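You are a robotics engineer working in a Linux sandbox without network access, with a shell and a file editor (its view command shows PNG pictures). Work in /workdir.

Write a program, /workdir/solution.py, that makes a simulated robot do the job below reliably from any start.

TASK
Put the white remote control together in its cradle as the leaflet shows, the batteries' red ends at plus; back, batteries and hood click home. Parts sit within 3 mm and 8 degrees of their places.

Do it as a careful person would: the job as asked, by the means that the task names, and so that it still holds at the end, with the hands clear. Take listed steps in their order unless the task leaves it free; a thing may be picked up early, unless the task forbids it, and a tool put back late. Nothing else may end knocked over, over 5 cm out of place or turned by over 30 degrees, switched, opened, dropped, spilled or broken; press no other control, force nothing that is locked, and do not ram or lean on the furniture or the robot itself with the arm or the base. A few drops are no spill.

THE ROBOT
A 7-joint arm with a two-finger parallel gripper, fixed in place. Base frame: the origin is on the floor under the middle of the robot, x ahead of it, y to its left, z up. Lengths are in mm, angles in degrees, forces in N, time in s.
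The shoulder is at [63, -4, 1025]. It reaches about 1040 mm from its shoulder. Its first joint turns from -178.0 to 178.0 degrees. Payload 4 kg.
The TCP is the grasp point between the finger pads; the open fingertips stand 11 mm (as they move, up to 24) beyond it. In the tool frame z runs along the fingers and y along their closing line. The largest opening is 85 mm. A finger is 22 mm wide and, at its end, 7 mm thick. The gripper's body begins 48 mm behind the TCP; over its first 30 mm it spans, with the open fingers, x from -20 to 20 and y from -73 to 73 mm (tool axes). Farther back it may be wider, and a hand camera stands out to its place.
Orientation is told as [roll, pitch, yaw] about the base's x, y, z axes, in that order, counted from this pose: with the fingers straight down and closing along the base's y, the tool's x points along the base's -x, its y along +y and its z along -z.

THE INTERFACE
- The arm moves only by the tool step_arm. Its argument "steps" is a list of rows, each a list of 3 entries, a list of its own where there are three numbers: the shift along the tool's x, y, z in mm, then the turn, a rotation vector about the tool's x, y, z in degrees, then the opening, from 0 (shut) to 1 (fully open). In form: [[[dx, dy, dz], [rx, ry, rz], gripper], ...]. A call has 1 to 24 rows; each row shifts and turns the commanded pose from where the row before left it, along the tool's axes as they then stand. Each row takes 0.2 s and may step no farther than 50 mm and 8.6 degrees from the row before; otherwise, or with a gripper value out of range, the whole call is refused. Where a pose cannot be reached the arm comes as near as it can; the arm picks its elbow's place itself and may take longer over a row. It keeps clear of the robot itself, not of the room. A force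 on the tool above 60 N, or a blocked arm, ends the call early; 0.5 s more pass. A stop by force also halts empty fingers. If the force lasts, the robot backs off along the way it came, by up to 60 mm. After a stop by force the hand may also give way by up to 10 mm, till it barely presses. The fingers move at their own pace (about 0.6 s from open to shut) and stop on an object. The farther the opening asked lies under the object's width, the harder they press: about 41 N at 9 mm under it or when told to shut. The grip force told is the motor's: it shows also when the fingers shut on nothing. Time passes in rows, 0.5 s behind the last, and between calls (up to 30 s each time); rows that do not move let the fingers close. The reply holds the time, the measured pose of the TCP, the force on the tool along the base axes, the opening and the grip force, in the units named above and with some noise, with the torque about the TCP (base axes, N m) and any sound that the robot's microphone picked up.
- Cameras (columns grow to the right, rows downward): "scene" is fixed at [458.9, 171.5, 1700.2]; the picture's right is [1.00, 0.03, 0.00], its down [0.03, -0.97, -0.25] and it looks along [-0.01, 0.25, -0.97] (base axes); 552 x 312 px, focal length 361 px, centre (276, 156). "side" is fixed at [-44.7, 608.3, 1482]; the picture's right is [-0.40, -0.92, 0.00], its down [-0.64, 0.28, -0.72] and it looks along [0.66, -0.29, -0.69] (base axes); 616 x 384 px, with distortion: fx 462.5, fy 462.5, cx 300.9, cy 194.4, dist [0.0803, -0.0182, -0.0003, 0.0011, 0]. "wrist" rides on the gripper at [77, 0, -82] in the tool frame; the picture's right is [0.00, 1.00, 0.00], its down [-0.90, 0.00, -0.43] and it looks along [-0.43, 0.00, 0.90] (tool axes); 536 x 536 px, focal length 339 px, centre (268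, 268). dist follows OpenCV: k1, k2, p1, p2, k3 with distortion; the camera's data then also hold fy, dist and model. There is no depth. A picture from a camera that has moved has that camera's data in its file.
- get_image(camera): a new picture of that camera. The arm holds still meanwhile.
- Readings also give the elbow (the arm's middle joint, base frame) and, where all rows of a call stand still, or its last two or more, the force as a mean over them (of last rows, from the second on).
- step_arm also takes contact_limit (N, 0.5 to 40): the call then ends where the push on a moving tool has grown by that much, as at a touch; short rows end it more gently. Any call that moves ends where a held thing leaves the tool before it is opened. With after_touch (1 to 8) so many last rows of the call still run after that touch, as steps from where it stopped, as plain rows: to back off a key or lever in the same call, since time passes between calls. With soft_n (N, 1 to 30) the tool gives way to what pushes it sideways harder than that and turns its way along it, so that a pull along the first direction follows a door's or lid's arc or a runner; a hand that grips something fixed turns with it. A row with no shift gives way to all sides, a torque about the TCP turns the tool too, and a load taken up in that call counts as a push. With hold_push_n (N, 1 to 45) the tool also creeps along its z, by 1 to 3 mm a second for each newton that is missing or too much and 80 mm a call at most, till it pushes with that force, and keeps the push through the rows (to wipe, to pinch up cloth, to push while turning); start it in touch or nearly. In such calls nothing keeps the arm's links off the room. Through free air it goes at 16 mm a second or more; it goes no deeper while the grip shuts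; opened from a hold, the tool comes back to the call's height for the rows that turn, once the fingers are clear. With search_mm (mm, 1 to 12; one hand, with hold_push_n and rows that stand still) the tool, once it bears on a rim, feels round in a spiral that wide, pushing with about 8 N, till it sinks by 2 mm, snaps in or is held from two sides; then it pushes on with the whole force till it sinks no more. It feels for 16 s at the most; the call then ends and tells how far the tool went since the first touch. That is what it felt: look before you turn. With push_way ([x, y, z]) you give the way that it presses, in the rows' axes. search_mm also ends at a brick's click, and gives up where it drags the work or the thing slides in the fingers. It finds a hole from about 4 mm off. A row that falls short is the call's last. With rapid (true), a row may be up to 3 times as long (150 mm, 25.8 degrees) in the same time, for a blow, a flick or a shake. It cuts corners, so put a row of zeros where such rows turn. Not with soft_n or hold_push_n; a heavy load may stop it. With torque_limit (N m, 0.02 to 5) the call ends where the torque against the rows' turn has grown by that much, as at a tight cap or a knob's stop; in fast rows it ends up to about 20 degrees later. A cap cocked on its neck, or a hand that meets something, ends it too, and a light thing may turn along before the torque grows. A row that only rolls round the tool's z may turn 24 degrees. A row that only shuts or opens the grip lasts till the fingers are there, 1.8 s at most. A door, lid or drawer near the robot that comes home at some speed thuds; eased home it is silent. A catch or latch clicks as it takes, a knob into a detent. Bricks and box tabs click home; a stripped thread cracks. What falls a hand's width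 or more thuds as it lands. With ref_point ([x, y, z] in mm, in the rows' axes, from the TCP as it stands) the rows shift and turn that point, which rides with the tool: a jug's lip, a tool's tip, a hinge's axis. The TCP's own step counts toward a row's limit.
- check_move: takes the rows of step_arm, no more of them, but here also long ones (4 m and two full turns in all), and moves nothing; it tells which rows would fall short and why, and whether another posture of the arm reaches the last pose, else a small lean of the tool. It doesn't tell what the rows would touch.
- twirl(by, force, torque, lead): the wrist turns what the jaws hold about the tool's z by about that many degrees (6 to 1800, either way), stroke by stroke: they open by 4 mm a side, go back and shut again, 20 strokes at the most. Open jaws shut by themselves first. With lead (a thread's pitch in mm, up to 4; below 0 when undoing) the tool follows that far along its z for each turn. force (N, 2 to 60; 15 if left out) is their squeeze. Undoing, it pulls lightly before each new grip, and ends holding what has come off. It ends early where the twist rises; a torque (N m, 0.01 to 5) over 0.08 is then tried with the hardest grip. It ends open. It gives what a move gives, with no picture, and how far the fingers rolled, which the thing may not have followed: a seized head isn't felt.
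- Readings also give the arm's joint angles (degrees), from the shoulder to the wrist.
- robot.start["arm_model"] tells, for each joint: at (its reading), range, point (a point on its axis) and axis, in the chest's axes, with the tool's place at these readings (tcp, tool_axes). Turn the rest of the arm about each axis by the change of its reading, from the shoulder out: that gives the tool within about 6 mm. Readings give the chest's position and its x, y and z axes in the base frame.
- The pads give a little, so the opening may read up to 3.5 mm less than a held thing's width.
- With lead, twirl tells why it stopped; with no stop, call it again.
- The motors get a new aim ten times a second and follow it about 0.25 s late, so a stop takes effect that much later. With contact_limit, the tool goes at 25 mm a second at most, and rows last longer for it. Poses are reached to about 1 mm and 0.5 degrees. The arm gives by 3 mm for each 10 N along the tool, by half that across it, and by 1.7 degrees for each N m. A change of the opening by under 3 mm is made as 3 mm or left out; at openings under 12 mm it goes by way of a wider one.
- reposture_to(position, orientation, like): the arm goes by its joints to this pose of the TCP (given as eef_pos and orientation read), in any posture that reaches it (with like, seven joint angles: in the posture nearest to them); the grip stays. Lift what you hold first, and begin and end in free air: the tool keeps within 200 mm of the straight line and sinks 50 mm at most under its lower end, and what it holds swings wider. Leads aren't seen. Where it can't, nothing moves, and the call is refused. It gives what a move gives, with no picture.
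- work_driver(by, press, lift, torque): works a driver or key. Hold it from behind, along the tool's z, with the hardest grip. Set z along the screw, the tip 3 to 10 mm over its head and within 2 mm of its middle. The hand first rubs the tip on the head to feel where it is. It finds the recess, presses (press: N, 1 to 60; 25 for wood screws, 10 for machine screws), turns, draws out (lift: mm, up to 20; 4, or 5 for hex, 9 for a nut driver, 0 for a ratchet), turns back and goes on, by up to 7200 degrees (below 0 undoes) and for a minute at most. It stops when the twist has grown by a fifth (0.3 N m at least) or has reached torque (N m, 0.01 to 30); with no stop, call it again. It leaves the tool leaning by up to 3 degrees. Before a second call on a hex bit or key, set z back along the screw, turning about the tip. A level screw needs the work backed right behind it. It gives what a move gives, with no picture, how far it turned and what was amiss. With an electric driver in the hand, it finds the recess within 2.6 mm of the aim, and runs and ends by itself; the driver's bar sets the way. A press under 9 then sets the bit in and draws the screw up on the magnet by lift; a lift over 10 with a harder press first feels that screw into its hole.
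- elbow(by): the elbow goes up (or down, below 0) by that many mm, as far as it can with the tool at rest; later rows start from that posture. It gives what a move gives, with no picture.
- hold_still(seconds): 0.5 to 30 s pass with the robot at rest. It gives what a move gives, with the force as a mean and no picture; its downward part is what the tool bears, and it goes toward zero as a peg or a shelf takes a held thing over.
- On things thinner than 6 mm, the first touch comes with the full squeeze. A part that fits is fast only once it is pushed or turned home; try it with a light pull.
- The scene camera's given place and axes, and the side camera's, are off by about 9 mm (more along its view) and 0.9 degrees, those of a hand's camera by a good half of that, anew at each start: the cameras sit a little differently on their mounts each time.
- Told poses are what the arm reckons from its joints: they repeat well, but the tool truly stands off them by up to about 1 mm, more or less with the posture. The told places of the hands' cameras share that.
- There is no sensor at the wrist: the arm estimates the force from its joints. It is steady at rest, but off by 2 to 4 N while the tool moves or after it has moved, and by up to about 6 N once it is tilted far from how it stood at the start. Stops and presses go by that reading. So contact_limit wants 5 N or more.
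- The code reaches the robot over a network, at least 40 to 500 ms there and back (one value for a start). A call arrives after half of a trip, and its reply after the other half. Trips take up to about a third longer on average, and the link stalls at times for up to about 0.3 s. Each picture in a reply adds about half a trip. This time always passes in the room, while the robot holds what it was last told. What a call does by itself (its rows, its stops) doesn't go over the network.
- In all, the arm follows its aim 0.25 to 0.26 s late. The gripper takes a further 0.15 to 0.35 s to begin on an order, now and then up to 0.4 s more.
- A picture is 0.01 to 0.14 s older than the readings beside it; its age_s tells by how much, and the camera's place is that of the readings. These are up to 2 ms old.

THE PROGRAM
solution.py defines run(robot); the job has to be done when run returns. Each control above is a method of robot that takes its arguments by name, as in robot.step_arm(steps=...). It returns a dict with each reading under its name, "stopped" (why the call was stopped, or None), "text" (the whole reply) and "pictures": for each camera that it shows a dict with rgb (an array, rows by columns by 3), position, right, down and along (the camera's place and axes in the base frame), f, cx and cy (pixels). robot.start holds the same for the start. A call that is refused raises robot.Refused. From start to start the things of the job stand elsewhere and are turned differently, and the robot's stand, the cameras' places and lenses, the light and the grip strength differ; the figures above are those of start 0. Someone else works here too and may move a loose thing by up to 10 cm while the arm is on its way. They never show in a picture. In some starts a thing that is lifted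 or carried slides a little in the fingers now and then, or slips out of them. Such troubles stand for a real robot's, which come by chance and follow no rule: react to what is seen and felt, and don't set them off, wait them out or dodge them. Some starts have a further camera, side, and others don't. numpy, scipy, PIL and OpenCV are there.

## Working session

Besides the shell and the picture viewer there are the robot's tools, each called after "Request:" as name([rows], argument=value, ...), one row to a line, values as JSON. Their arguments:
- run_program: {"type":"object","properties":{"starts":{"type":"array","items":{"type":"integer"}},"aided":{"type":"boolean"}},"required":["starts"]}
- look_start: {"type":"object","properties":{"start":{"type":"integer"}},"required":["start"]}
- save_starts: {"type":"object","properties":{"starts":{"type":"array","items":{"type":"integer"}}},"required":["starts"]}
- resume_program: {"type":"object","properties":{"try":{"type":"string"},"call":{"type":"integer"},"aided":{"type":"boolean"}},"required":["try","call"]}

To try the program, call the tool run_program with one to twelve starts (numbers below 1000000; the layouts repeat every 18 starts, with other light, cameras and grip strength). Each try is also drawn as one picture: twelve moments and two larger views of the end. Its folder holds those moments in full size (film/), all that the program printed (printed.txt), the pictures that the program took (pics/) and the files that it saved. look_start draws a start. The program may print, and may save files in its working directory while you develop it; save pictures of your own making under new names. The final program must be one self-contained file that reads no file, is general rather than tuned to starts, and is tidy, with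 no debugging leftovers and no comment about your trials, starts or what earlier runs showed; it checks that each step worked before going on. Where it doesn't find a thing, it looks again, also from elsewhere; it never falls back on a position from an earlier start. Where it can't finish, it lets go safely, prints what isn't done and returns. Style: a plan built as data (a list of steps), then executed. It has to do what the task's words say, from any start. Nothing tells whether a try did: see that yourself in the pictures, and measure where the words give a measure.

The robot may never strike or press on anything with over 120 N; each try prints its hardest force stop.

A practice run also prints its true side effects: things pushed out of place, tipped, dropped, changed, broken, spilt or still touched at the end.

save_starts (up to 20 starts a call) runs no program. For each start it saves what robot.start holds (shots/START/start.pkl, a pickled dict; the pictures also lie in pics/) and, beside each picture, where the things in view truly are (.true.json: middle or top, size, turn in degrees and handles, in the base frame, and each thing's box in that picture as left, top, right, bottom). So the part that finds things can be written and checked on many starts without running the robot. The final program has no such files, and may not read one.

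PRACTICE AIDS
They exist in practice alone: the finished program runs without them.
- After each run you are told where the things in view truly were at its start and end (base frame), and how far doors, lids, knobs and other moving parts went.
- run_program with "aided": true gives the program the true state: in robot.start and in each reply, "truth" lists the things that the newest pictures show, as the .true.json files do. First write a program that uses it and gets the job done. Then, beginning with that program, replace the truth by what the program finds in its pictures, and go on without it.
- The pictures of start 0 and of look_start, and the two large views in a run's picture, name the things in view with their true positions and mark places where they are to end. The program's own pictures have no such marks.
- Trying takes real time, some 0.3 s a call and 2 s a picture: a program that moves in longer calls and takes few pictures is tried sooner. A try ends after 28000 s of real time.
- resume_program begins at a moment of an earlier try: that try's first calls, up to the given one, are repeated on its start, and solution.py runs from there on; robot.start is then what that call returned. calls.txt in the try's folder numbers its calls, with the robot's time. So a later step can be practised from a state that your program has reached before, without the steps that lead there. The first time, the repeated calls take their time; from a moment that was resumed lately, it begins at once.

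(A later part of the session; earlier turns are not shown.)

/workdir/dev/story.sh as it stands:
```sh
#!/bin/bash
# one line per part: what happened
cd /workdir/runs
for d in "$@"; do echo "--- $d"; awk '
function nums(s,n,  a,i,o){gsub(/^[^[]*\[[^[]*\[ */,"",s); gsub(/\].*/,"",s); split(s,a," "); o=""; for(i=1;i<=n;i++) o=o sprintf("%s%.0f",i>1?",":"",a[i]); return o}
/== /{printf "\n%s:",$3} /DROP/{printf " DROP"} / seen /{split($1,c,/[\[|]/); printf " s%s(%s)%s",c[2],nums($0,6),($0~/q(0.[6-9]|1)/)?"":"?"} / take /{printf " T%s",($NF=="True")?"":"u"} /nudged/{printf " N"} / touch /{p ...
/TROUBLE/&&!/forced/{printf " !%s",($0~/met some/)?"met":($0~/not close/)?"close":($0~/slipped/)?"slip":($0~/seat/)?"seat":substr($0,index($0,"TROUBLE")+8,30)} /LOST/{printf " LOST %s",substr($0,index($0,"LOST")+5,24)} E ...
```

Request:
run_program(starts=[1013,1014,1015,1016,1017,1018], aided=true)

```text
start 1013: the program ran to its end; ended at 2604 s after 1820 calls; force stops 0; side effects: none; picture: runs/028_start1013/film.png
truly, at the start (base frame, mm): round blue rocker middle [191.0, 601.0, 785.0], turned -45.0 degrees; black key mat middle [251.0, 541.0, 785.0], turned -45.0 degrees; green circuit board middle [286.0, 661.0, 789.0], turned -45.0 degrees; red window middle [516.0, 431.0, 788.0], turned -45.0 degrees; back shell middle [431.0, 368.0, 787.0], turned -45.0 degrees; yellow battery middle [544.0, 368.0, 785.0], turned -45.0 degrees; yellow battery middle [580.0, 403.0, 785.0], turned -45.0 degrees; white battery hood middle [318.0, 474.0, 784.0], turned -45.0 degrees; thick cradle board middle [382.0, 495.0, 766.0], turned -45.0 degrees; front shell middle [414.0, 527.0, 791.0], turned -45.0 degrees
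truly, at the end (base frame, mm): round blue rocker middle [405.0, 539.0, 791.0], turned -16.0 degrees; black key mat middle [445.0, 494.0, 787.0], turned -45.0 degrees; green circuit board middle [432.0, 510.0, 796.0], turned -44.0 degrees; red window middle [472.0, 469.0, 794.0], turned -44.0 degrees; back shell middle [413.0, 527.0, 798.0], turned -45.0 degrees; yellow battery middle [377.0, 573.0, 799.0], turned -45.0 degrees; yellow battery middle [368.0, 563.0, 798.0], turned -45.0 degrees; white battery hood middle [371.0, 570.0, 801.0], turned -45.0 degrees; front shell middle [413.0, 527.0, 791.0], turned -45.0 degrees; thick cradle board middle [382.0, 495.0, 766.0], turned -45.0 degrees; remote leaflet middle [581.0, 657.0, 873.0], turned -42.0 degrees
truly, parts that move: wipe pack lid turns from 0 (shut) to 150 (open) degrees: -0 at the start, -0 to -0 on the way, -0 at the end
rocker: forced; looking again
rocker: the fingers did not close on it; looking again
rocker: the fingers did not close on it; looking again
rocker: the fingers did not close on it; looking again
rocker: the fingers did not close on it; looking again
rocker: the fingers met something on their way down; looking again
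rocker: the fingers did not close on it; looking again
rocker: the fingers did not close on it; looking again
rocker: the fingers did not close on it; looking again
rocker: the fingers did not close on it; looking again
rocker: the fingers did not close on it; looking again
rocker: the fingers did not close on it; looking again
rocker: the fingers did not close on it; looking again
rocker: the fingers did not close on it; looking again
rocker: the fingers did not close on it; looking again
rocker: the fingers did not close on it; looking again
rocker: the fingers did not close on it; looking again
rocker: the fingers did not close on it; looking again
rocker: the fingers did not close on it; looking again
rocker: the part slipped out of the fingers; looking again
LOST rocker it does not sit in its place
key mat: forced; looking again
circuit board: forced; looking again
circuit board: the fingers did not close on it; looking again
circuit board: the fingers did not close on it; looking again
circuit board: the fingers did not close on it; looking again
circuit board: the fingers did not close on it; looking again
circuit board: the fingers did not close on it; looking again
circuit board: the fingers did not close on it; looking again
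LOST circuit board it does not sit in its place
back: forced; looking again
battery: forced; looking again
battery: it sits and has been pressed, but no click was heard
battery: the fingers met something on their way down; looking again
battery: the fingers met something on their way down; looking again
battery: the fingers met something on their way down; looking again
battery: forced; looking again
hood: forced; looking again
hood: the fingers met something on their way down; looking again
hood: the fingers met something on their way down; looking again
hood: the fingers did not close on it; looking again
The remote control is put together.

start 1014: the program ran to its end; ended at 1057 s after 824 calls; force stops 0; side effects: none; picture: runs/028_start1014/film.png
truly, at the start (base frame, mm): round blue rocker middle [120.0, 601.0, 785.0], turned -45.0 degrees; black key mat middle [180.0, 541.0, 785.0], turned -45.0 degrees; green circuit board middle [216.0, 661.0, 789.0], turned -45.0 degrees; red window middle [445.0, 431.0, 788.0], turned -45.0 degrees; back shell middle [361.0, 368.0, 787.0], turned -45.0 degrees; yellow battery middle [474.0, 368.0, 785.0], turned -45.0 degrees; yellow battery middle [509.0, 403.0, 785.0], turned -45.0 degrees; white battery hood middle [247.0, 474.0, 784.0], turned -45.0 degrees
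truly, at the end (base frame, mm): round blue rocker middle [339.0, 531.0, 787.0], turned -117.0 degrees; black key mat middle [375.0, 494.0, 787.0], turned -45.0 degrees; green circuit board middle [360.0, 509.0, 794.0], turned -45.0 degrees; red window middle [401.0, 468.0, 794.0], turned -45.0 degrees; back shell middle [342.0, 527.0, 798.0], turned -45.0 degrees; yellow battery middle [297.0, 563.0, 798.0], turned -46.0 degrees; yellow battery middle [307.0, 572.0, 798.0], turned -45.0 degrees; white battery hood middle [300.0, 570.0, 801.0], turned -45.0 degrees; front shell middle [342.0, 527.0, 791.0], turned -45.0 degrees; thick cradle board middle [311.0, 495.0, 766.0], turned -45.0 degrees; remote leaflet middle [473.0, 693.0, 873.0], turned -43.0 degrees; blue bottle cap middle [620.0, 816.0, 898.0], turned -135.0 degrees; steel cup middle [699.0, 725.0, 766.0], turned -129.0 degrees
truly, parts that move: wipe pack lid turns from 0 (shut) to 150 (open) degrees: -0 at the start, -0 to -0 on the way, -0 at the end
rocker: forced; looking again
rocker: the fingers met something on their way down; looking again
rocker: the fingers met something on their way down; looking again
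key mat: forced; looking again
circuit board: forced; looking again
back: forced; looking again
battery: forced; looking again
battery: the fingers did not close on it; looking again
battery: the fingers did not close on it; looking again
battery: the fingers did not close on it; looking again
battery: the fingers did not close on it; looking again
battery: the fingers did not close on it; looking again
battery: forced; looking again
hood: forced; looking again
The remote control is put together.

start 1015: the program ran to its end; ended at 1211 s after 979 calls; force stops 0; side effects: none; picture: runs/028_start1015/film.png
truly, at the start (base frame, mm): round blue rocker middle [262.0, 460.0, 785.0], turned -45.0 degrees; black key mat middle [322.0, 400.0, 785.0], turned -45.0 degrees; green circuit board middle [357.0, 520.0, 789.0], turned -45.0 degrees; red window middle [587.0, 290.0, 788.0], turned -45.0 degrees; back shell middle [502.0, 226.0, 787.0], turned -45.0 degrees; yellow battery middle [615.0, 226.0, 785.0], turned -45.0 degrees; yellow battery middle [650.0, 262.0, 785.0], turned -45.0 degrees; white battery hood middle [389.0, 332.0, 784.0], turned -45.0 degrees
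truly, at the end (base frame, mm): round blue rocker middle [480.0, 389.0, 787.0], turned -33.0 degrees; black key mat middle [516.0, 353.0, 787.0], turned -45.0 degrees; green circuit board middle [501.0, 368.0, 794.0], turned -46.0 degrees; red window middle [542.0, 327.0, 794.0], turned -45.0 degrees; back shell middle [484.0, 386.0, 798.0], turned -45.0 degrees; yellow battery middle [439.0, 421.0, 798.0], turned -46.0 degrees; yellow battery middle [448.0, 431.0, 798.0], turned -45.0 degrees; white battery hood middle [441.0, 428.0, 801.0], turned -45.0 degrees; front shell middle [484.0, 386.0, 791.0], turned -45.0 degrees; thick cradle board middle [453.0, 354.0, 766.0], turned -45.0 degrees; remote leaflet middle [651.0, 521.0, 873.0], turned -46.0 degrees
truly, parts that move: wipe pack lid turns from 0 (shut) to 150 (open) degrees: -0 at the start, -0 to -0 on the way, -0 at the end
rocker: forced; looking again
key mat: forced; looking again
circuit board: forced; looking again
back: forced; looking again
battery: forced; looking again
battery: the fingers did not close on it; looking again
battery: the fingers did not close on it; looking again
battery: the fingers did not close on it; looking again
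battery: the fingers did not close on it; looking again
battery: the fingers did not close on it; looking again
battery: the fingers did not close on it; looking again
battery: the fingers did not close on it; looking again
battery: the fingers did not close on it; looking again
battery: forced; looking again
hood: forced; looking again
The remote control is put together.

start 1016: the program ran to its end; ended at 926 s after 709 calls; force stops 0; side effects: none; picture: runs/028_start1016/film.png
truly, at the start (base frame, mm): round blue rocker middle [297.0, 495.0, 785.0], turned -45.0 degrees; black key mat middle [357.0, 435.0, 785.0], turned -45.0 degrees; green circuit board middle [392.0, 555.0, 789.0], turned -45.0 degrees; red window middle [622.0, 325.0, 788.0], turned -45.0 degrees; back shell middle [537.0, 262.0, 787.0], turned -45.0 degrees; yellow battery middle [650.0, 262.0, 785.0], turned -45.0 degrees; yellow battery middle [686.0, 297.0, 785.0], turned -45.0 degrees; white battery hood middle [424.0, 368.0, 784.0], turned -45.0 degrees
truly, at the end (base frame, mm): round blue rocker middle [516.0, 425.0, 787.0], turned -35.0 degrees; black key mat middle [553.0, 388.0, 787.0], turned -45.0 degrees; green circuit board middle [537.0, 402.0, 794.0], turned -45.0 degrees; red window middle [578.0, 362.0, 794.0], turned -45.0 degrees; back shell middle [520.0, 420.0, 798.0], turned -45.0 degrees; yellow battery middle [474.0, 456.0, 798.0], turned -45.0 degrees; yellow battery middle [484.0, 466.0, 798.0], turned -45.0 degrees; white battery hood middle [458.0, 433.0, 794.0], turned -39.0 degrees; front shell middle [520.0, 420.0, 791.0], turned -45.0 degrees; thick cradle board middle [488.0, 389.0, 766.0], turned -45.0 degrees
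truly, parts that move: wipe pack lid turns from 0 (shut) to 150 (open) degrees: -0 at the start, -0 to -0 on the way, -0 at the end
rocker: forced; looking again
key mat: forced; looking again
circuit board: forced; looking again
back: forced; looking again
battery: forced; looking again
battery: the fingers met something on their way down; looking again
battery: the fingers met something on their way down; looking again
battery: the fingers met something on their way down; looking again
battery: the fingers met something on their way down; looking again
battery: the fingers met something on their way down; looking again
battery: forced; looking again
hood: forced; looking again
LOST hood it was not found
The remote control is put together.

start 1017: the program ran to its end; ended at 1755 s after 1449 calls; force stops 0; side effects: none; picture: runs/028_start1017/film.png
truly, at the start (base frame, mm): round blue rocker middle [120.0, 530.0, 785.0], turned -45.0 degrees; black key mat middle [180.0, 470.0, 785.0], turned -45.0 degrees; green circuit board middle [216.0, 590.0, 789.0], turned -45.0 degrees; red window middle [445.0, 361.0, 788.0], turned -45.0 degrees; back shell middle [361.0, 297.0, 787.0], turned -45.0 degrees; yellow battery middle [474.0, 297.0, 785.0], turned -45.0 degrees; yellow battery middle [509.0, 332.0, 785.0], turned -45.0 degrees; white battery hood middle [247.0, 403.0, 784.0], turned -45.0 degrees; front shell middle [343.0, 456.0, 791.0], turned -45.0 degrees; thick cradle board middle [311.0, 424.0, 766.0], turned -45.0 degrees; remote leaflet middle [472.0, 615.0, 873.0], turned -44.0 degrees
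truly, at the end (base frame, mm): round blue rocker middle [341.0, 459.0, 791.0], turned -76.0 degrees; black key mat middle [376.0, 424.0, 787.0], turned -45.0 degrees; green circuit board middle [362.0, 438.0, 796.0], turned -45.0 degrees; red window middle [401.0, 399.0, 794.0], turned -45.0 degrees; back shell middle [343.0, 457.0, 798.0], turned -45.0 degrees; yellow battery middle [297.0, 492.0, 798.0], turned -46.0 degrees; yellow battery middle [307.0, 502.0, 798.0], turned -46.0 degrees; white battery hood middle [300.0, 499.0, 803.0], turned -45.0 degrees; front shell middle [343.0, 457.0, 791.0], turned -45.0 degrees; thick cradle board middle [311.0, 425.0, 766.0], turned -45.0 degrees; remote leaflet middle [472.0, 615.0, 873.0], turned -44.0 degrees; blue bottle cap middle [620.0, 746.0, 898.0], turned -135.0 degrees
truly, parts that move: wipe pack lid turns from 0 (shut) to 150 (open) degrees: -0 at the start, -0 to -0 on the way, -0 at the end
rocker: forced; looking again
rocker: the fingers did not close on it; looking again
rocker: the fingers did not close on it; looking again
rocker: the fingers did not close on it; looking again
rocker: the fingers did not close on it; looking again
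rocker: the fingers met something on their way down; looking again
rocker: the part slipped out of the fingers; looking again
rocker: the fingers met something on their way down; looking again
rocker: the fingers did not close on it; looking again
rocker: the fingers did not close on it; looking again
rocker: the fingers did not close on it; looking again
rocker: the fingers did not close on it; looking again
rocker: the part slipped out of the fingers; looking again
key mat: forced; looking again
circuit board: forced; looking again
circuit board: the fingers did not close on it; looking again
circuit board: the part slipped out of the fingers; looking again
circuit board: the part slipped out of the fingers; looking again
circuit board: the fingers did not close on it; looking again
LOST circuit board it does not sit in its place
back: forced; looking again
battery: forced; looking again
hood: forced; looking again
The remote control is put together.

start 1018: the program ran to its end; ended at 6 s after 8 calls; force stops 0; side effects: none; picture: runs/028_start1018/film.png
truly, at the start (base frame, mm): round blue rocker middle [155.0, 636.0, 785.0], turned -45.0 degrees; black key mat middle [216.0, 576.0, 785.0], turned -45.0 degrees; green circuit board middle [251.0, 697.0, 789.0], turned -45.0 degrees; red window middle [481.0, 467.0, 788.0], turned -45.0 degrees; back shell middle [396.0, 403.0, 787.0], turned -45.0 degrees; yellow battery middle [509.0, 403.0, 785.0], turned -45.0 degrees; yellow battery middle [544.0, 439.0, 785.0], turned -45.0 degrees; white battery hood middle [283.0, 509.0, 784.0], turned -45.0 degrees
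truly, at the end (base frame, mm): round blue rocker middle [155.0, 636.0, 785.0], turned -45.0 degrees; black key mat middle [216.0, 576.0, 785.0], turned -45.0 degrees; green circuit board middle [251.0, 697.0, 789.0], turned -45.0 degrees; red window middle [481.0, 467.0, 788.0], turned -45.0 degrees; back shell middle [396.0, 403.0, 787.0], turned -45.0 degrees; yellow battery middle [509.0, 403.0, 785.0], turned -45.0 degrees; yellow battery middle [544.0, 439.0, 785.0], turned -45.0 degrees; white battery hood middle [283.0, 509.0, 784.0], turned -45.0 degrees
the arm did not get there: stopped in row 2: the arm was blocked (arm near the robot's body); the commanded pose is now the measured one; looking again
the arm did not get there: stopped in row 2: the arm was blocked (arm near the robot's body); the commanded pose is now the measured one; looking again
Stopped: the arm did not get there: out of reach. Not done: rocker, key mat, circuit board, window, back, battery, battery, hood
```

```bash
cd /workdir; dev/story.sh 028_start{1013,1014,1015,1016,1017,1018} | sed 's/the arm did not get there: out/reach/g; s/ s[0-9]*(/ (/g' | cut -c1-420; grep follow runs/028_start1013/log.txt | sed 's/  */ /g'
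```

```text
--- 028_start1013
rocker: (-210,-106,14,-90,0,-0) T DROP (-57,-56,3,-90,1,-0) T !close (-62,-56,2,-90,1,0) T !close (-62,-56,3,-90,1,-1) T !close (-62,-56,2,-90,1,-0) T !close (-59,-56,3,-90,1,-0) T !met (-59,-56,3,-90,1,-0) T !close (-56,-56,6,-90,0,0)? (-55,-56,9,-90,0,0)? (-1,-48,2,-90,1,-0) T !close (3,-48,2,-90,1,-1) T !close (1,-50,3,-90,1,-1) T !close (0,-50,2,-90,1,-0) T !close (2,-50,3,-90,1,-0) T !close (4,-49,3,-90,1,-0) T 
key: (-124,-106,14,0,-0,0) T DROP (47,-1,16,1,-0,0)
circuit: (-184,4,14,-0,0,-0) T DROP (-103,3,18,-2,-19,1) T (26,-0,21,-0,3,-0) N (26,-0,21,-1,3,0) N (26,-0,21,-1,3,0) Tu !close (26,-0,21,1,3,-0) N (26,-0,21,0,3,-0) N (26,0,20,0,3,-0) Tu !close (26,1,21,0,3,-0) N (26,-1,21,0,3,-0) N (26,-0,21,0,3,-0) Tu !close (26,-0,21,0,3,0) N (26,-1,21,-0,3,-0) N (25,-1,21,-1,3,0) Tu !close (26,-0,21,1,3,0) N (26,-1,20,1,3,0) N (26,-0,21,0,3,-0) Tu !close (26,0,21,-0,3,-0) N (26,
window: (140,6,20,-90,1,-1) T (82,0,26,-89,1,-3)
back: (126,-100,20,-0,0,0) T DROP (65,-56,20,1,1,24) T (0,0,31,-0,0,0)
battery: (206,30,11,-0,-0,-0) T DROP (20,4,37,-1,1,-0) T (-56,-7,29,-0,0,-0) P (-56,-7,24,-0,1,0) (206,-20,11,-0,-0,0) T (-57,-7,34,-0,-0,0) T (-57,-7,24,1,-0,0) P (-57,-7,24,1,0,-0) P (-57,-7,24,1,-0,0)
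battery: (-59,-78,5,8,-0,-0) T !met (-59,-78,5,8,-1,0) T !met (-59,-78,5,8,0,-0) T !met (-59,-78,5,8,-0,0) Tu (205,30,11,-0,0,0) T DROP (14,18,37,1,1,-0) T (-57,7,30,-0,1,-0) P (-57,7,26,-0,-1,0)
hood: (-32,-111,12,0,0,8) T DROP (-42,-63,11,-1,0,-8) T !met (-42,-63,12,-1,0,-7) T !met (-42,-63,12,-1,1,-8) T !close (-42,-58,11,-1,0,-7) Tu (-32,-111,12,0,0,8) T (-61,0,32,-0,1,-0)
--- 028_start1014
rocker: (-210,-106,15,-90,0,-0) T DROP (-169,-77,6,-90,1,-0) T !met (-170,-75,7,-90,1,-1) T !met (-171,-75,7,-90,1,0) T (-4,-0,17,-90,1,-1)
key: (-125,-92,15,2,0,0) T DROP (22,-20,27,-19,-4,-10) T (47,-1,16,-0,0,0)
circuit: (-185,6,14,-0,0,0) T DROP (6,1,23,-0,-8,0) T (26,0,18,-0,0,0)
window: (140,6,20,-90,1,-0) T (82,-0,27,-90,1,1)
back: (126,-99,20,-0,0,0) T DROP (97,-69,18,-4,0,-12) T (0,0,31,-0,0,0)
battery: (205,30,11,0,-0,0) T DROP (182,33,9,-17,-12,-0) T !close (205,-20,11,0,-0,0) T (-57,-7,30,-0,1,0) P (-57,-7,24,-1,-0,0)
battery: (182,33,9,-17,-12,-0) T !close (182,32,9,-17,-12,-0) T !close (182,33,9,-17,-12,-0) T !close (181,31,9,-18,-11,-0) T !close (181,31,9,-18,-11,-0) T DROP (-57,6,30,-1,-5,-0) P (-58,7,24,-1,-1,0)
hood: (-29,-105,14,-0,-0,-1) T DROP (-47,-54,18,-0,0,25) Tu (-29,-104,14,-0,0,-0) T (-60,0,32,-0,1,-0)
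--- 028_start1015
rocker: (-210,-106,15,-90,-0,-0) T DROP (-81,-51,7,-90,2,-1) T (-5,-0,16,-90,1,-1)
key: (-125,-106,14,-0,0,-0) T DROP (-82,-78,13,3,-4,-20) T (46,0,17,-0,0,0)
circuit: (-185,4,14,0,0,-0) T DROP (28,-0,23,-0,1,0) N (25,0,18,-1,0,-0)
window: (140,5,20,-90,1,-1) T (83,0,26,-90,0,-0)
back: (126,-100,20,0,0,0) T DROP (75,-58,18,4,2,-12) T (-0,0,31,0,0,0)
battery: (206,30,11,-0,-0,-0) T DROP (194,32,11,7,-0,0) T !close (194,32,11,7,-0,0) T !close (194,32,10,7,-0,0) T !close (194,32,11,6,-0,-0) Tu !close (206,-20,11,0,-0,0) T (-57,-7,30,-1,6,-0) T (-57,-7,30,-1,0,0) P (-57,-8,24,-1,1,0)
battery: (196,33,11,7,-0,0) T !close (196,33,11,6,-0,0) T !close (196,33,11,6,-0,0) T !close (196,33,11,7,0,0) Tu !close (197,33,11,7,-0,0) T DROP (-21,4,37,0,-0,-0) T (-58,7,29,-0,-0,0) P (-57,7,24,0,-0,-0)
hood: (-28,-110,11,-3,0,8) T DROP (-37,-74,11,-3,0,-8) T (-60,0,32,-0,1,0)
--- 028_start1016
rocker: (-210,-105,15,-90,1,-0) T DROP (-4,-0,15,-90,1,-1)
key: (-126,-105,14,-0,-0,-0) T DROP (-16,-42,14,1,-0,31) Tu (-126,-105,14,0,-0,-0) T (47,0,16,-0,-0,0)
circuit: (-185,6,14,0,-0,-0) T DROP (-150,5,13,0,13,0) T (26,-0,18,-0,-0,-0)
window: (140,4,20,-90,1,0) T (83,0,25,-90,1,-3)
back: (124,-100,20,-0,0,0) T DROP (33,-47,22,8,0,31) T (0,-0,32,-0,0,0)
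battery: (205,29,10,0,-1,0) T DROP (205,-21,11,-0,-1,-0) T (-58,-7,29,0,-0,-0) P (-57,-7,24,1,-1,0)
battery: (130,19,5,-0,-0,0) T !met (130,19,5,-0,0,0) T !met (130,19,5,-0,-0,0) T !met (130,19,5,-0,-1,-0) Tu !met (130,19,5,-0,0,0) T !met (130,19,5,-0,-0,0) T DROP (64,15,37,2,-0,-0) T (-57,7,29,-0,-0,0) P (-57,7,23,-0,-1,0)
hood: (-30,-104,14,0,0,0) T DROP (-58,-31,19,111,-3,0)? (-54,-37,21,5,1,40) (59,-0,33,-179,3,-4)? (59,0,33,-179,4,-2)? LOST it was not found
--- 028_start1017
rocker: (-210,-106,15,-90,1,-1) T DROP (-70,-61,3,-90,1,-1) T !close (-71,-61,3,-90,2,-1) T !close (-73,-62,3,-90,1,-0) T !close (-71,-61,3,-90,1,-1) T !close (-72,-61,3,-90,1,-0) T !met (-72,-61,3,-90,1,-1) T !slip (-73,-61,3,-90,1,-1) T !met (-130,-41,3,-90,1,-0) T !close (-130,-40,3,-90,1,-0) T !close (-133,-40,3,-90,1,-1) T !close (-130,-39,3,-90,1,-1) T !close (-131,-37,3,-90,2,-1) T !slip (-2,0,17,-90,1,-1) N (
key: (-125,-105,14,-0,0,-0) T DROP (-90,-82,13,0,6,-17) T (47,0,16,0,0,0)
circuit: (-180,-19,10,23,-9,0) T DROP (-66,-8,23,10,0,0) Tu (-180,-19,10,23,-9,0) T (25,0,21,-0,4,-0) N (26,0,21,-0,4,-0) N (26,0,21,-0,4,-0) Tu !close (27,-1,21,0,4,-0) N (26,0,21,0,4,-0) N (26,-1,21,0,4,-0) Tu !slip (26,-0,21,-0,4,-0) N (26,-0,21,0,4,-0) N (26,0,21,0,4,0) Tu !slip (27,0,21,-1,4,-1) N (26,-0,21,-1,4,-0) N (26,0,21,-1,4,-0) Tu !close (26,0,21,-1,4,-0) N (26,0,21,-1,4,-0) N (26,0,21,-1,4,-0) Tu (-180,
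window: (140,5,21,-90,1,-1) T (82,0,26,-90,-1,-3)
back: (125,-100,20,-0,0,0) T DROP (87,-66,17,-2,0,-8) T (0,1,31,0,0,0)
battery: (205,-21,11,-0,-0,0) T DROP (205,29,11,-0,0,0) T (-57,-7,35,-1,1,-0) T (-58,-7,24,-1,0,0) P (-57,-8,24,-0,-0,0)
battery: (-57,7,30,-2,-0,-0) P (-57,7,25,0,-1,0)
hood: (-28,-110,12,5,0,8) T DROP (-44,-54,9,6,0,0) Tu (-29,-111,12,5,0,8) T (-61,1,33,0,1,0)
--- 028_start1018
[40|58] follow [-0.37 0.62 0.05 0.04] 1.00
[589|840] follow [-0.17 -0.12 0.02 0. ] 1.00
[630|898] follow [ 0. 0.13 -0. -1.1 ] 0.17
[633|903] follow [-0.01 -1.17 0.01 -0.62] 0.12
[636|908] follow [-54.02 52.06 0. -7.05] 1.00
[639|911] follow [-0.14 -0.14 0.01 0.02] 1.00
[975|1458] follow [ 0.29 -0.96 0.02 -0.08] 1.00
[1019|1519] follow [-0.44 0.09 0.07 0.13] 0.99
[1131|1668] follow [0.05 0.09 0.03 0.05] 1.00
[1427|2055] follow [ 1.03 -2.96 0.02 0.33] 0.35
[1430|2059] follow [ 0.28 -1.26 0. -1.18] 0.17
[1433|2064] follow [ 8.09 -4.9 0.01 1.96] 1.00
[1436|2068] follow [ 0.17 0.14 0.03 -0.04] 1.00
[1619|2330] follow [0.35 0.21 0.03 0.01] 1.00
```

```bash
cd /workdir && ls && wc -l src/* && cat src/a_head.py src/c_arm.py
```

```text
dev
pics
runs
shots
solution.py
src
start0
   62 src/a_head.py
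  290 src/b_vision.py
  160 src/c_arm.py
   64 src/d_parts.py
  620 src/e_job.py
 1196 total
"""Puts the remote control together in its cradle.

The wrist camera finds each part by its colours and measures it by its edges: on its stand,
in the fingers and in its seat. Lengths are in mm, angles in degrees, forces in N, and poses
are 4 x 4 matrices in the base frame.
"""
from contextlib import suppress
from dataclasses import dataclass, field
from functools import cached_property

import cv2
import numpy as np
from numpy.linalg import inv, norm
from scipy.ndimage import map_coordinates
from scipy.spatial.transform import Rotation


class Trouble(Exception):
    """A step did not work."""


class Slipped(Trouble):
    """The held part left the fingers."""


class OutOfView(Trouble):
    """The hand cannot get to where it would see a spot."""


class Lost(Trouble):
    """There is no use in trying again."""


# ---------------------------------------------------------------- poses

def frame(x=0.0, y=0.0, z=0.0, yaw=0.0, pitch=0.0, roll=0.0):
    pose = np.eye(4)
    pose[:3, :3] = Rotation.from_euler("xyz", [roll, pitch, yaw], degrees=True).as_matrix()
    pose[:3, 3] = x, y, z
    return pose


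def numbers(pose):
    """The arguments of frame() that give this pose."""
    return np.r_[pose[:3, 3], Rotation.from_matrix(pose[:3, :3]).as_euler("xyz", degrees=True)[::-1]]


def rotation_vector(pose):
    return Rotation.from_matrix(pose[:3, :3]).as_rotvec(degrees=True)


def apply(pose, points):
    return np.asarray(points, float) @ pose[:3, :3].T + pose[:3, 3]


def raised(pose, by):
    return frame(z=by) @ pose


def bearing(point):
    return np.degrees(np.arctan2(point[1], point[0]))


# ---------------------------------------------------------------- the arm

DOWN = np.diag([-1.0, 1.0, -1.0, 1.0])
OPEN = 85.0
TOUCH = 6.0     # the force that counts as a touch
FIRM = 48.0     # the most with which a part is pressed home
# The front corners of the gripper's body and of its camera, in the tool frame.
BODY = [(x, y, z) for x, half, z in ((-20, 73, -48), (20, 73, -48), (95, 25, -65)) for y in (-half, half)]


def tip_length(gap):
    """How far the fingertips stand beyond the TCP at this opening."""
    return float(np.interp(gap, [0, 10, 20, 32, 39, 48, 60, 72, 85],
                           [23.7, 23.8, 23.6, 22.8, 22.2, 21.0, 18.7, 15.5, 10.9]))


def hand_boxes(gap):
    """Corners, in the tool frame, of boxes that cover the fingers and their links."""
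    inner, tip = gap / 2 - 0.2, tip_length(gap)
    boxes = [[(11.5, inner, inner + 7.5, tip), (11.5, inner, inner + 9, tip - 38)],
             [(8, inner + 6, inner + 12, tip - 8), (14, inner + 6, inner + 22, tip - 44)],
             [(15, inner + 6, inner + 32, tip - 42), (20, 0, 80, -58)]]
    return [np.array([(front * x, side * y, z) for x, *ys, z in box for y in ys for front in (-1, 1)])
            for box in boxes for side in (-1, 1)]


def swept(width):
    """Points, in the tool frame, that the fingers sweep as they shut on a thing this wide."""
    sole = area(-11.5, 11.5, width / 2 + 0.5, width / 2 + 11, tip_length(width), 2.4)
    finger = np.vstack([sole] + [sole[np.abs(sole[:, 0]) > 11] - [0, 0, up] for up in range(4, 30, 4)])
    return np.vstack([finger, finger * [1, -1, 1]])


def lowest_tip(tool, gap):
    """The height of the fingertips' lowest corner."""
    return apply(tool, [(x, y, tip_length(gap)) for x in (-11, 11) for y in (-gap / 2, gap / 2)])[:, 2].min()


class Arm:
    """Moves the tool to poses; keeps the commanded pose, to which the rows add, as `aim`."""

    def __init__(self, robot):
        self.robot, self.snapped = robot, False
        self.read(robot.start)
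        self.aim, self.opening = self.pose.copy(), min(self.gap, OPEN)
        model = robot.start["arm_model"]
        joints = np.array(model["point"])
        self.shoulder = np.add(robot.start["chest position"], [*joints[0, :2], joints[1, 2]])
        self.reach = norm(joints[3] - joints[1]) + norm(joints[5] - joints[3]) - 10
        self.hand = norm(joints[5] - model["tcp"])

    def read(self, reply):
        self.pose = frame(*reply["eef_pos"], *reply["orientation"][::-1]) @ DOWN
        self.force = np.array(reply["force"], float)
        self.gap, self.stopped, self.text = reply["finger_gap"], reply["stopped"], reply["text"]
        self.snapped |= "heard: snap" in self.text

    def send(self, rows, **options):
        try:
            self.read(self.robot.step_arm(steps=rows, **options))
        except self.robot.Refused as refusal:
            self.aim = self.pose.copy()
            raise Trouble(f"a move was refused ({refusal})") from refusal
        if "left the tool" in self.text:
            self.aim = self.pose.copy()
            raise Slipped("the part slipped out of the fingers")

    def wrist_turn(self, pose):
        """The last joint's angle from its stop, roughly."""
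        return (numbers(pose @ DOWN)[3] - bearing(pose[:3, 3] - self.shoulder)) % 360

    def reaches(self, pose):
        stretch = norm(apply(pose, [0, 0, -self.hand]) - self.shoulder)
        return 250 < stretch < self.reach and 20 < self.wrist_turn(pose) < 340

    def drawn_in(self, pose):
        """The pose, brought nearer to the shoulder if the arm is too short for it."""
        wrist = apply(pose, [0, 0, -self.hand]) - self.shoulder
        share = np.sqrt(max((self.reach + 4) ** 2 - wrist[2] ** 2, 0)) / norm(wrist[:2])
        return frame(*wrist[:2] * min(share - 1, 0)) @ pose

    def way(self, goal, stride):
        """Poses from the aim to the goal, turning the way that keeps the wrist off its stop."""
        start, end = numbers(self.aim @ DOWN), numbers(goal @ DOWN)
        swing = bearing(end - np.r_[self.shoulder, 0, 0, 0]) - bearing(start - np.r_[self.shoulder, 0, 0, 0])
        end[3] = start[3] + self.wrist_turn(goal) - self.wrist_turn(self.aim) + (swing + 180) % 360 - 180
        count = int(np.ceil(max(norm((end - start)[:3]) / stride, np.abs(end - start)[3:].sum() / 8.4, 1)))
        return [self.drawn_in(frame(*(start + (end - start) * k / count)) @ DOWN) for k in range(1, count + 1)]

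    def move(self, *goals, stride=40.0, pressing=False, **options):
        """Goes through the goals in turn; tells whether it got to the last one unstopped."""
        rows = []
        for goal in goals:
            for pose in self.way(goal, stride):
                step = inv(self.aim) @ pose
                rows.append([step[:3, 3].tolist(), rotation_vector(step).tolist(), self.opening / OPEN])
                self.aim = pose
        for first in range(0, len(rows), 24):
            self.send(rows[first:first + 24], **options)
            if self.stopped:
                break
        if self.stopped and "as much as was asked" in self.stopped:
            self.aim[2, 3] = self.pose[2, 3]
        elif self.stopped or "out of reach" in self.text:
            self.aim = self.pose.copy()
            raise Trouble("the arm did not get there: " + (self.stopped or "out of reach"))
        elif not pressing and abs(self.force[2]) < TOUCH:
            # The commanded pose drifts from the sum of the rows; in free air the reading tells where it is.
            error = numbers(inv(self.aim) @ self.pose)
            self.aim = self.aim @ frame(*error * [0.3, 0.3, 0.3, 0.1, 0.1, 0.1])
        return not self.stopped

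    def travel(self, goal, height, stride=40.0):
        """Rises until the TCP is at this height, crosses over and comes down to the goal."""
        if self.aim[2, 3] < height - 1:
            self.move(raised(self.aim, height - self.aim[2, 3]), stride=stride)
        over = raised(goal, max(0.0, height - goal[2, 3]))
        self.move(over, stride=stride)
        if over[2, 3] > goal[2, 3]:
            self.move(goal, stride=stride)

    def land(self, goal, probes, within):
        """Comes down on the goal again and again until the probes (tool frame) are that near."""
        twist = np.eye(4)
        for attempt in range(14):
            self.move(raised(goal, 2.0) @ twist, goal, stride=10)
            miss = apply(self.pose, probes) - apply(goal, probes)
            if np.abs(miss).max() < within + 0.015 * attempt:
                return
            turn = numbers(inv(self.pose) @ goal)[3:]
            twist = frame(0, 0, 0, *np.where(np.abs(turn) > 0.15, 0.9 * np.sign(turn), 0))

    def lower(self, by):
        """Feels its way down by that much at most; tells whether it touched."""
        stopped = not self.move(raised(self.aim, -by), stride=1.2, pressing=True, contact_limit=TOUCH)
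        if self.pose[2, 3] - self.aim[2, 3] > 1.6:
            self.move(raised(self.aim, self.pose[2, 3] - self.aim[2, 3]), pressing=True)
            return True
        return stopped

    def push(self):
        """Presses down step by step until a snap is heard or the push is firm, giving way
        to what pushes it aside, and eases off."""
        start, bias = self.aim.copy(), self.force.copy()
        for _ in range(20):
            last = self.snapped or self.force[2] - bias[2] > FIRM
            aside = np.clip(0.15 * (self.force - bias)[:2], -1, 1)
            self.move(frame(*aside, -2) @ self.aim, pressing=True)
            if last:
                break
        self.move(raised(start, self.pose[2, 3] - start[2, 3]), stride=8, pressing=True)

    def stay(self, rows):
        self.send([[[0, 0, 0], [0, 0, 0], self.opening / OPEN]] * rows)

    def grip(self, opening):
        self.opening = float(np.clip(opening, 0, OPEN))
        self.stay(1)
```

```bash
cd /workdir && cat src/b_vision.py
```

```text
# ---------------------------------------------------------------- pictures

def ramp(value, zero, one):
    return np.clip((value - zero) / (one - zero), 0, 1)


def camera_pose(data):
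    left, _, right = np.linalg.svd(np.column_stack([data["right"], data["down"], data["along"]]))
    pose = np.eye(4)
    pose[:3, :3], pose[:3, 3] = left @ right, data["position"]
    return pose


class Picture:
    """A picture with its camera's pose, as told and as corrected."""

    def __init__(self, data, correction=np.eye(4), blockers=()):
        self.rgb = cv2.GaussianBlur(np.float32(data["rgb"]), (0, 0), 0.7)
        self.told = camera_pose(data)
        self.camera = self.told @ correction
        self.focal = data["f"], data.get("fy", data["f"])
        self.centre = data["cx"] - 0.5, data["cy"] - 0.5
        self.radial = np.r_[data.get("dist", []), 0, 0][:2]
        self.free = np.pad(np.ones(np.subtract(self.rgb.shape[:2], 6), np.uint8), 3)
        for corners in blockers:
            outline = np.column_stack(self.pixels(*apply(inv(self.camera), corners).T))
            cv2.fillConvexPoly(self.free, cv2.convexHull(np.int32(outline)), 0)

    def pixels(self, x, y, z):
        """Column and row of points given in the camera's axes."""
        z = np.maximum(z, 1)
        x, y = x / z, y / z
        if self.radial.any():
            square = np.minimum(x * x + y * y, 1.5)
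            bulge = 1 + square * (self.radial[0] + square * self.radial[1])
            x, y = x * bulge, y * bulge
        return x * self.focal[0] + self.centre[0], y * self.focal[1] + self.centre[1]

    def project(self, pose, points):
        """Pixels of points of a thing whose pose is given in the camera's axes."""
        return np.column_stack(self.pixels(*apply(pose, points).T))

    def index(self, column, row):
        height, width = self.free.shape
        return np.int32(np.clip(row + 0.5, 0, height - 1)) * width + np.int32(np.clip(column + 0.5, 0, width - 1))

    @cached_property
    def paints(self):
        """For each colour, how much each pixel has it."""
        red, green, blue = np.moveaxis(self.rgb + 4, 2, 0)
        warm, cool = np.log(red / green), np.log(blue / green)
        wood = ramp(warm, .14, .24) * ramp(warm, .62, .48) * ramp(cool, -.25, -.38) * ramp(cool, -1, -.8)
        weights = wood + 1e-4
        warm, cool = (hue - np.average(hue, weights=weights) for hue in (warm, cool))
        light = green / np.average(green, weights=weights)
        grey = ramp(warm, -.06, -.15) * ramp(warm, -.45, -.33) * ramp(cool, .17, .29) * ramp(cool, .8, .62)
        paints = {"wood": wood,
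                  "white": grey * ramp(light, .5, .8),
                  "black": grey * ramp(light, 1.4, 1.0),
                  "ink": ramp(green / cv2.morphologyEx(green, cv2.MORPH_CLOSE, np.ones((15, 15))), .95, .82),
                  "dot": ramp(red / cv2.morphologyEx(red, cv2.MORPH_OPEN, np.ones((21, 21))), 1.15, 1.45),
                  "green": ramp(warm, -.25, -.45) * ramp(cool, .5, .3),
                  "blue": ramp(cool, .45, .62) * ramp(warm, -.2, -.33),
                  "yellow": ramp(cool, -.3, -.7) * ramp(warm, .45, .25),
                  "red": ramp(warm, .25, .6)}
        return {name: cv2.GaussianBlur(np.float32(paint), (0, 0), 1.0) for name, paint in paints.items()}

    @cached_property
    def contrasts(self):
        """For each colour, a mix of the channels that falls where that colour ends."""
        mixes = {"white": (0, 0, 1), "light": (.4, .3, .3), "black": (-1, 0, 0), "green": (-.5, 1, -.5),
                 "blue": (-.6, 0, .6), "yellow": (0, .4, -.8), "red": (.6, -.87, 0), "ink": (0, -1, 0)}
        return {name: self.rgb @ np.float32(mix) for name, mix in mixes.items()}


# ---------------------------------------------------------------- shapes
# A patch is (colour, weight, points); a weight below 0 asks for anything but that colour.
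# An edge is a function that takes the eye's place in the part's axes and gives
# (colour, points, directions along the edge, directions out of the colour).

def area(x0, x1, y0, y1, z=0.0, step=6.0):
    xs, ys = (np.linspace(a, b, int(np.ceil(abs(b - a) / step)) + 1) for a, b in ((x0, x1), (y0, y1)))
    return np.array([(x, y, z) for x in xs for y in ys])


def border(x0, x1, y, z=0.0, step=7.0):
    points = area(x0, x1, -y, y, z, step)
    return points[np.isin(points[:, 0], (x0, x1)) | (np.abs(points[:, 1]) == y)]


def circle(x, y, radius, z=0.0, count=12):
    turn = (np.arange(count) + 0.25) * 2 * np.pi / count
    return np.column_stack([x + radius * np.cos(turn), y + radius * np.sin(turn), np.full(count, z)])


def flat_edge(colour, points, outward, wall):
    """The edge of a level face. Where its wall faces the eye, the wall's foot stands in for it;
    with a wall of None that stretch is left out."""
    along = np.cross([0, 0, 1], outward)

    def seen(eye):
        facing = ((eye - points) * outward).sum(1) > 0.03 * norm(eye - points, axis=1)
        keep = ~facing | (wall is not None)
        shown = points - np.outer(facing, [0, 0, wall or 0])
        return colour, shown[keep], along[keep], outward[keep]
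    return seen


def box_edge(colour, x0, x1, y, z=0.0, wall=None, sides="-+LR", corner=3.0, step=3.0, at=0.0):
    """Sides of a rectangle: - and + are its ends, L and R its flanks."""
    stretches = {"-": (area(x0, x0, corner - y, y - corner, z, step), (-1, 0, 0)),
                 "+": (area(x1, x1, corner - y, y - corner, z, step), (1, 0, 0)),
                 "L": (area(x0 + corner, x1 - corner, y, y, z, step), (0, 1, 0)),
                 "R": (area(x0 + corner, x1 - corner, -y, -y, z, step), (0, -1, 0))}
    points = np.vstack([stretches[side][0] for side in sides]) + [0, at, 0]
    outward = np.vstack([np.tile(stretches[side][1], (len(stretches[side][0]), 1)) for side in sides])
    return flat_edge(colour, points, outward, wall)


def round_edge(colour, centres, radius, z=0.0, wall=None, hole=False, count=12):
    points = np.vstack([circle(x, y, radius, z, count) for x, y in centres])
    outward = np.tile(circle(0, 0, -1 if hole else 1, 0, count), (len(centres), 1))
    return flat_edge(colour, points, outward, wall)


def upright_edge(colour, x, y, depth):
    """The two upright edges of a box that the eye sees against what lies behind."""
    def seen(eye):
        corners = np.array([(a, b, 0) for a in (-x, x) for b in (-y, y)])
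        across = np.cross([0, 0, 1], -eye) / (norm(eye[:2]) + 1e-6)
        order = np.argsort(corners @ across)
        drops = np.outer(np.linspace(1.5, depth, 5), [0, 0, -1])
        points = np.vstack([corners[order[0]] + drops, corners[order[-1]] + drops])
        keep = np.full(10, norm(eye[:2]) > 0.25 * eye[2])
        return colour, points[keep], np.tile([0, 0, 1], (10, 1))[keep], np.outer([-1] * 5 + [1] * 5, across)[keep]
    return seen


def rod_flanks(colour, x0, x1, radius):
    """The outline of a stretch of a rod that lies along x."""
    def seen(eye):
        across = np.array([0, eye[2], -eye[1]]) / norm(eye[1:])
        axis = area(x0, x1, 0, 0, step=2.0)
        outward = np.repeat([across, -across], len(axis), axis=0)
        return colour, np.tile(axis, (2, 1)) + radius * outward, np.tile([1, 0, 0], (len(outward), 1)), outward
    return seen


def rod_band(colour, x, radius, way):
    """The visible arc of a ring round that rod; the colour ends towards this way along x."""
    def seen(eye):
        turn = np.arctan2(eye[1], eye[2]) + np.linspace(-0.8, 0.8, 9)
        radial = np.column_stack([0 * turn, np.sin(turn), np.cos(turn)])
        return colour, radial * radius + [x, 0, 0], np.cross([1, 0, 0], radial), np.tile([way, 0, 0], (9, 1))
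    return seen


@dataclass
class Shape:
    patches: list
    edges: list = field(default_factory=list)


# ---------------------------------------------------------------- finding and measuring

def spread(*offsets):
    """Poses for all combinations of these values of x, y, z, yaw, pitch and roll."""
    offsets += (0,) * (6 - len(offsets))
    table = np.stack(np.meshgrid(*map(np.atleast_1d, offsets)), -1).reshape(-1, 6)
    poses = np.tile(np.eye(4), (len(table), 1, 1))
    poses[:, :3, :3] = Rotation.from_euler("xyz", table[:, :2:-1], degrees=True).as_matrix()
    poses[:, :3, 3] = table[:, :3]
    return poses


def span(half, step):
    return np.arange(-(half // step), half // step + 1) * float(step)


def likeness(patches, pictures, poses):
    """How well the colours fit the patches at each of the poses, from 0 to 1."""
    scores = np.ones(len(poses))
    for colour, weight, points in patches:
        total, count = np.zeros((2, len(poses)))
        for picture in pictures:
            local = np.float32(inv(picture.camera)[:3] @ poses)
            places = local[:, :, :3] @ np.float32(points.T) + local[:, :, 3:]
            index = picture.index(*picture.pixels(*np.moveaxis(places, 1, 0)))
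            free, paint = picture.free.ravel()[index], picture.paints[colour].ravel()[index]
            total += ((paint if weight > 0 else 1 - paint) * free).sum(1)
            count += free.sum(1)
        unseen = np.maximum(0.6 * len(points) - count, 0)
        scores *= (0.05 + 0.95 * (total + 0.3 * unseen) / (count + unseen)) ** abs(weight)
    return scores


def search(shape, pictures, places, turns, steps, count=8):
    """The best few of the places, turned in these ways and improved with steps that shrink.
    Gives pairs of likeness and pose, the best first."""
    colour, _, points = shape.patches[0]
    middle = points[np.argsort(norm(points - points.mean(0), axis=1))[:1]]
    poses = np.concatenate([(places @ turn)[likeness([(colour, 1, middle)], pictures, places @ turn) > 0.4]
                            for turn in turns])
    scores = np.concatenate([likeness(shape.patches, pictures, poses[first:first + 4000])
                             for first in range(0, len(poses) + 1, 4000)])
    results = []
    while len(results) < count and scores.max(initial=0) > 0:
        pose = poses[scores.argmax()]
        scores[(norm(poses[:, :3, 3] - pose[:3, 3], axis=1) < 12) & (poses[:, :3, 0] @ pose[:3, 0] > 0.9)] = 0
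        for scale in (1, 1, 0.7, 0.5, 0.35, 0.25):
            near = pose @ spread(*(np.array([0, -1, 1]) * step * scale if step else 0 for step in steps))
            fits = likeness(shape.patches, pictures, near)
            pose = near[fits.argmax()]
        results.append((fits.max(), pose))
    return sorted(results, key=lambda entry: -entry[0])


@dataclass
class Matches:
    """Points on a shape's edges, and where the edges lie in a picture."""
    picture: Picture
    points: np.ndarray
    pixels: np.ndarray
    normals: np.ndarray
    groups: np.ndarray
    sought: int

    def misses(self, pose):
        return ((self.picture.project(pose, self.points) - self.pixels) * self.normals).sum(1)


def match_edges(shape, picture, pose, reach):
    """Looks for the edges within reach (pixels) of where the pose (camera's axes) puts them."""
    offsets = np.arange(-reach - 1, reach + 1.1, 0.5)
    found, sought = [], 0
    for group, edge in enumerate(shape.edges):
        colour, points, along, outward = edge(inv(pose)[:3, 3])
        here = picture.project(pose, points)
        normals = (picture.project(pose, points + 0.1 * along) - here)[:, ::-1] * [1, -1]
        normals /= norm(normals, axis=1, keepdims=True) + 1e-9
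        normals *= np.sign(((picture.project(pose, points + 0.1 * outward) - here) * normals).sum(1))[:, None]
        line = here[:, None] + normals[:, None] * offsets[:, None]
        values = map_coordinates(picture.contrasts[colour], [line[..., 1], line[..., 0]], order=1, mode="nearest")
        fall = values[:, :-2] - values[:, 2:]
        before, peak, after = fall[:, :-2], fall[:, 1:-1], fall[:, 2:]
        merit = np.sqrt(np.abs(peak)) * ((peak >= before) & (peak > after) & (peak > 2.5))
        best = (merit * np.exp(-0.5 * (offsets[2:-2] / reach) ** 2)).argmax(1)
        pick = np.arange(len(points)), best
        shift = 0.25 * (before - after)[pick] / np.minimum((before + after - 2 * peak)[pick], -1e-6)
        free = picture.free.ravel()[picture.index(*here.T)] > 0
        good = free & (merit[pick] > 0)
        pixels = here + normals * (offsets[2:-2][best] + shift)[:, None]
        found.append((points[good], pixels[good], normals[good], np.full(good.sum(), group)))
        sought += free.sum()
    return Matches(picture, *map(np.concatenate, zip(*found)), sought)


def adjust(matches, pose, slack, mount_slack, start):
    """Robust least squares. The unknowns: the pose's change, the camera mount's, how much each
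    edge has swollen by blur, and a small shift for each picture. Gives them and the misses."""
    swellings = len(start) - 12 - 3 * len(matches)
    sigmas = np.r_[slack, mount_slack, [0.3] * swellings, [0.15 * (len(matches) > 1)] * 3 * len(matches)]
    loose = np.flatnonzero(sigmas)

    def misses(values):
        thing, mount = pose @ frame(*values[:6]), frame(*values[6:12])
        shifts = values[12 + swellings:].reshape(-1, 3)
        local = [inv(m.picture.camera @ mount) @ thing + np.pad(shift[:, None], ((0, 1), (3, 0)))
                 for m, shift in zip(matches, shifts)]
        return np.concatenate([m.misses(place) + values[12 + m.groups] for m, place in zip(matches, local)])

    values = start.copy()
    for width in (3, 1.5, 0.8, 0.5, 0.4, 0.4):
        miss = misses(values)
        slopes = np.column_stack([(misses(values + step) - miss) * 1e3 for step in 1e-3 * np.eye(len(values))[loose]])
        weighted = slopes.T / (0.5 ** 2 * (1 + (miss / width) ** 2))
        prior = sigmas[loose] ** -2.0
        values[loose] -= np.linalg.solve(weighted @ slopes + np.diag(prior), weighted @ miss + prior * values[loose])
    return values, misses(values)


def measure(shape, pictures, pose, slack, reaches=(6, 3, 2)):
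    """Fits the pose, within its slack, to the edges. Gives it, and the share of them that fit."""
    values = np.zeros(12 + len(shape.edges) + 3 * len(pictures))
    for reach in reaches:
        matches = [match_edges(shape, p, inv(p.camera) @ pose @ frame(*values[:6]), reach) for p in pictures]
        values, miss = adjust(matches, pose, slack, np.zeros(6), values)
    return pose @ frame(*values[:6]), (np.abs(miss) < 0.8).sum() / max(sum(m.sought for m in matches), 12)
```

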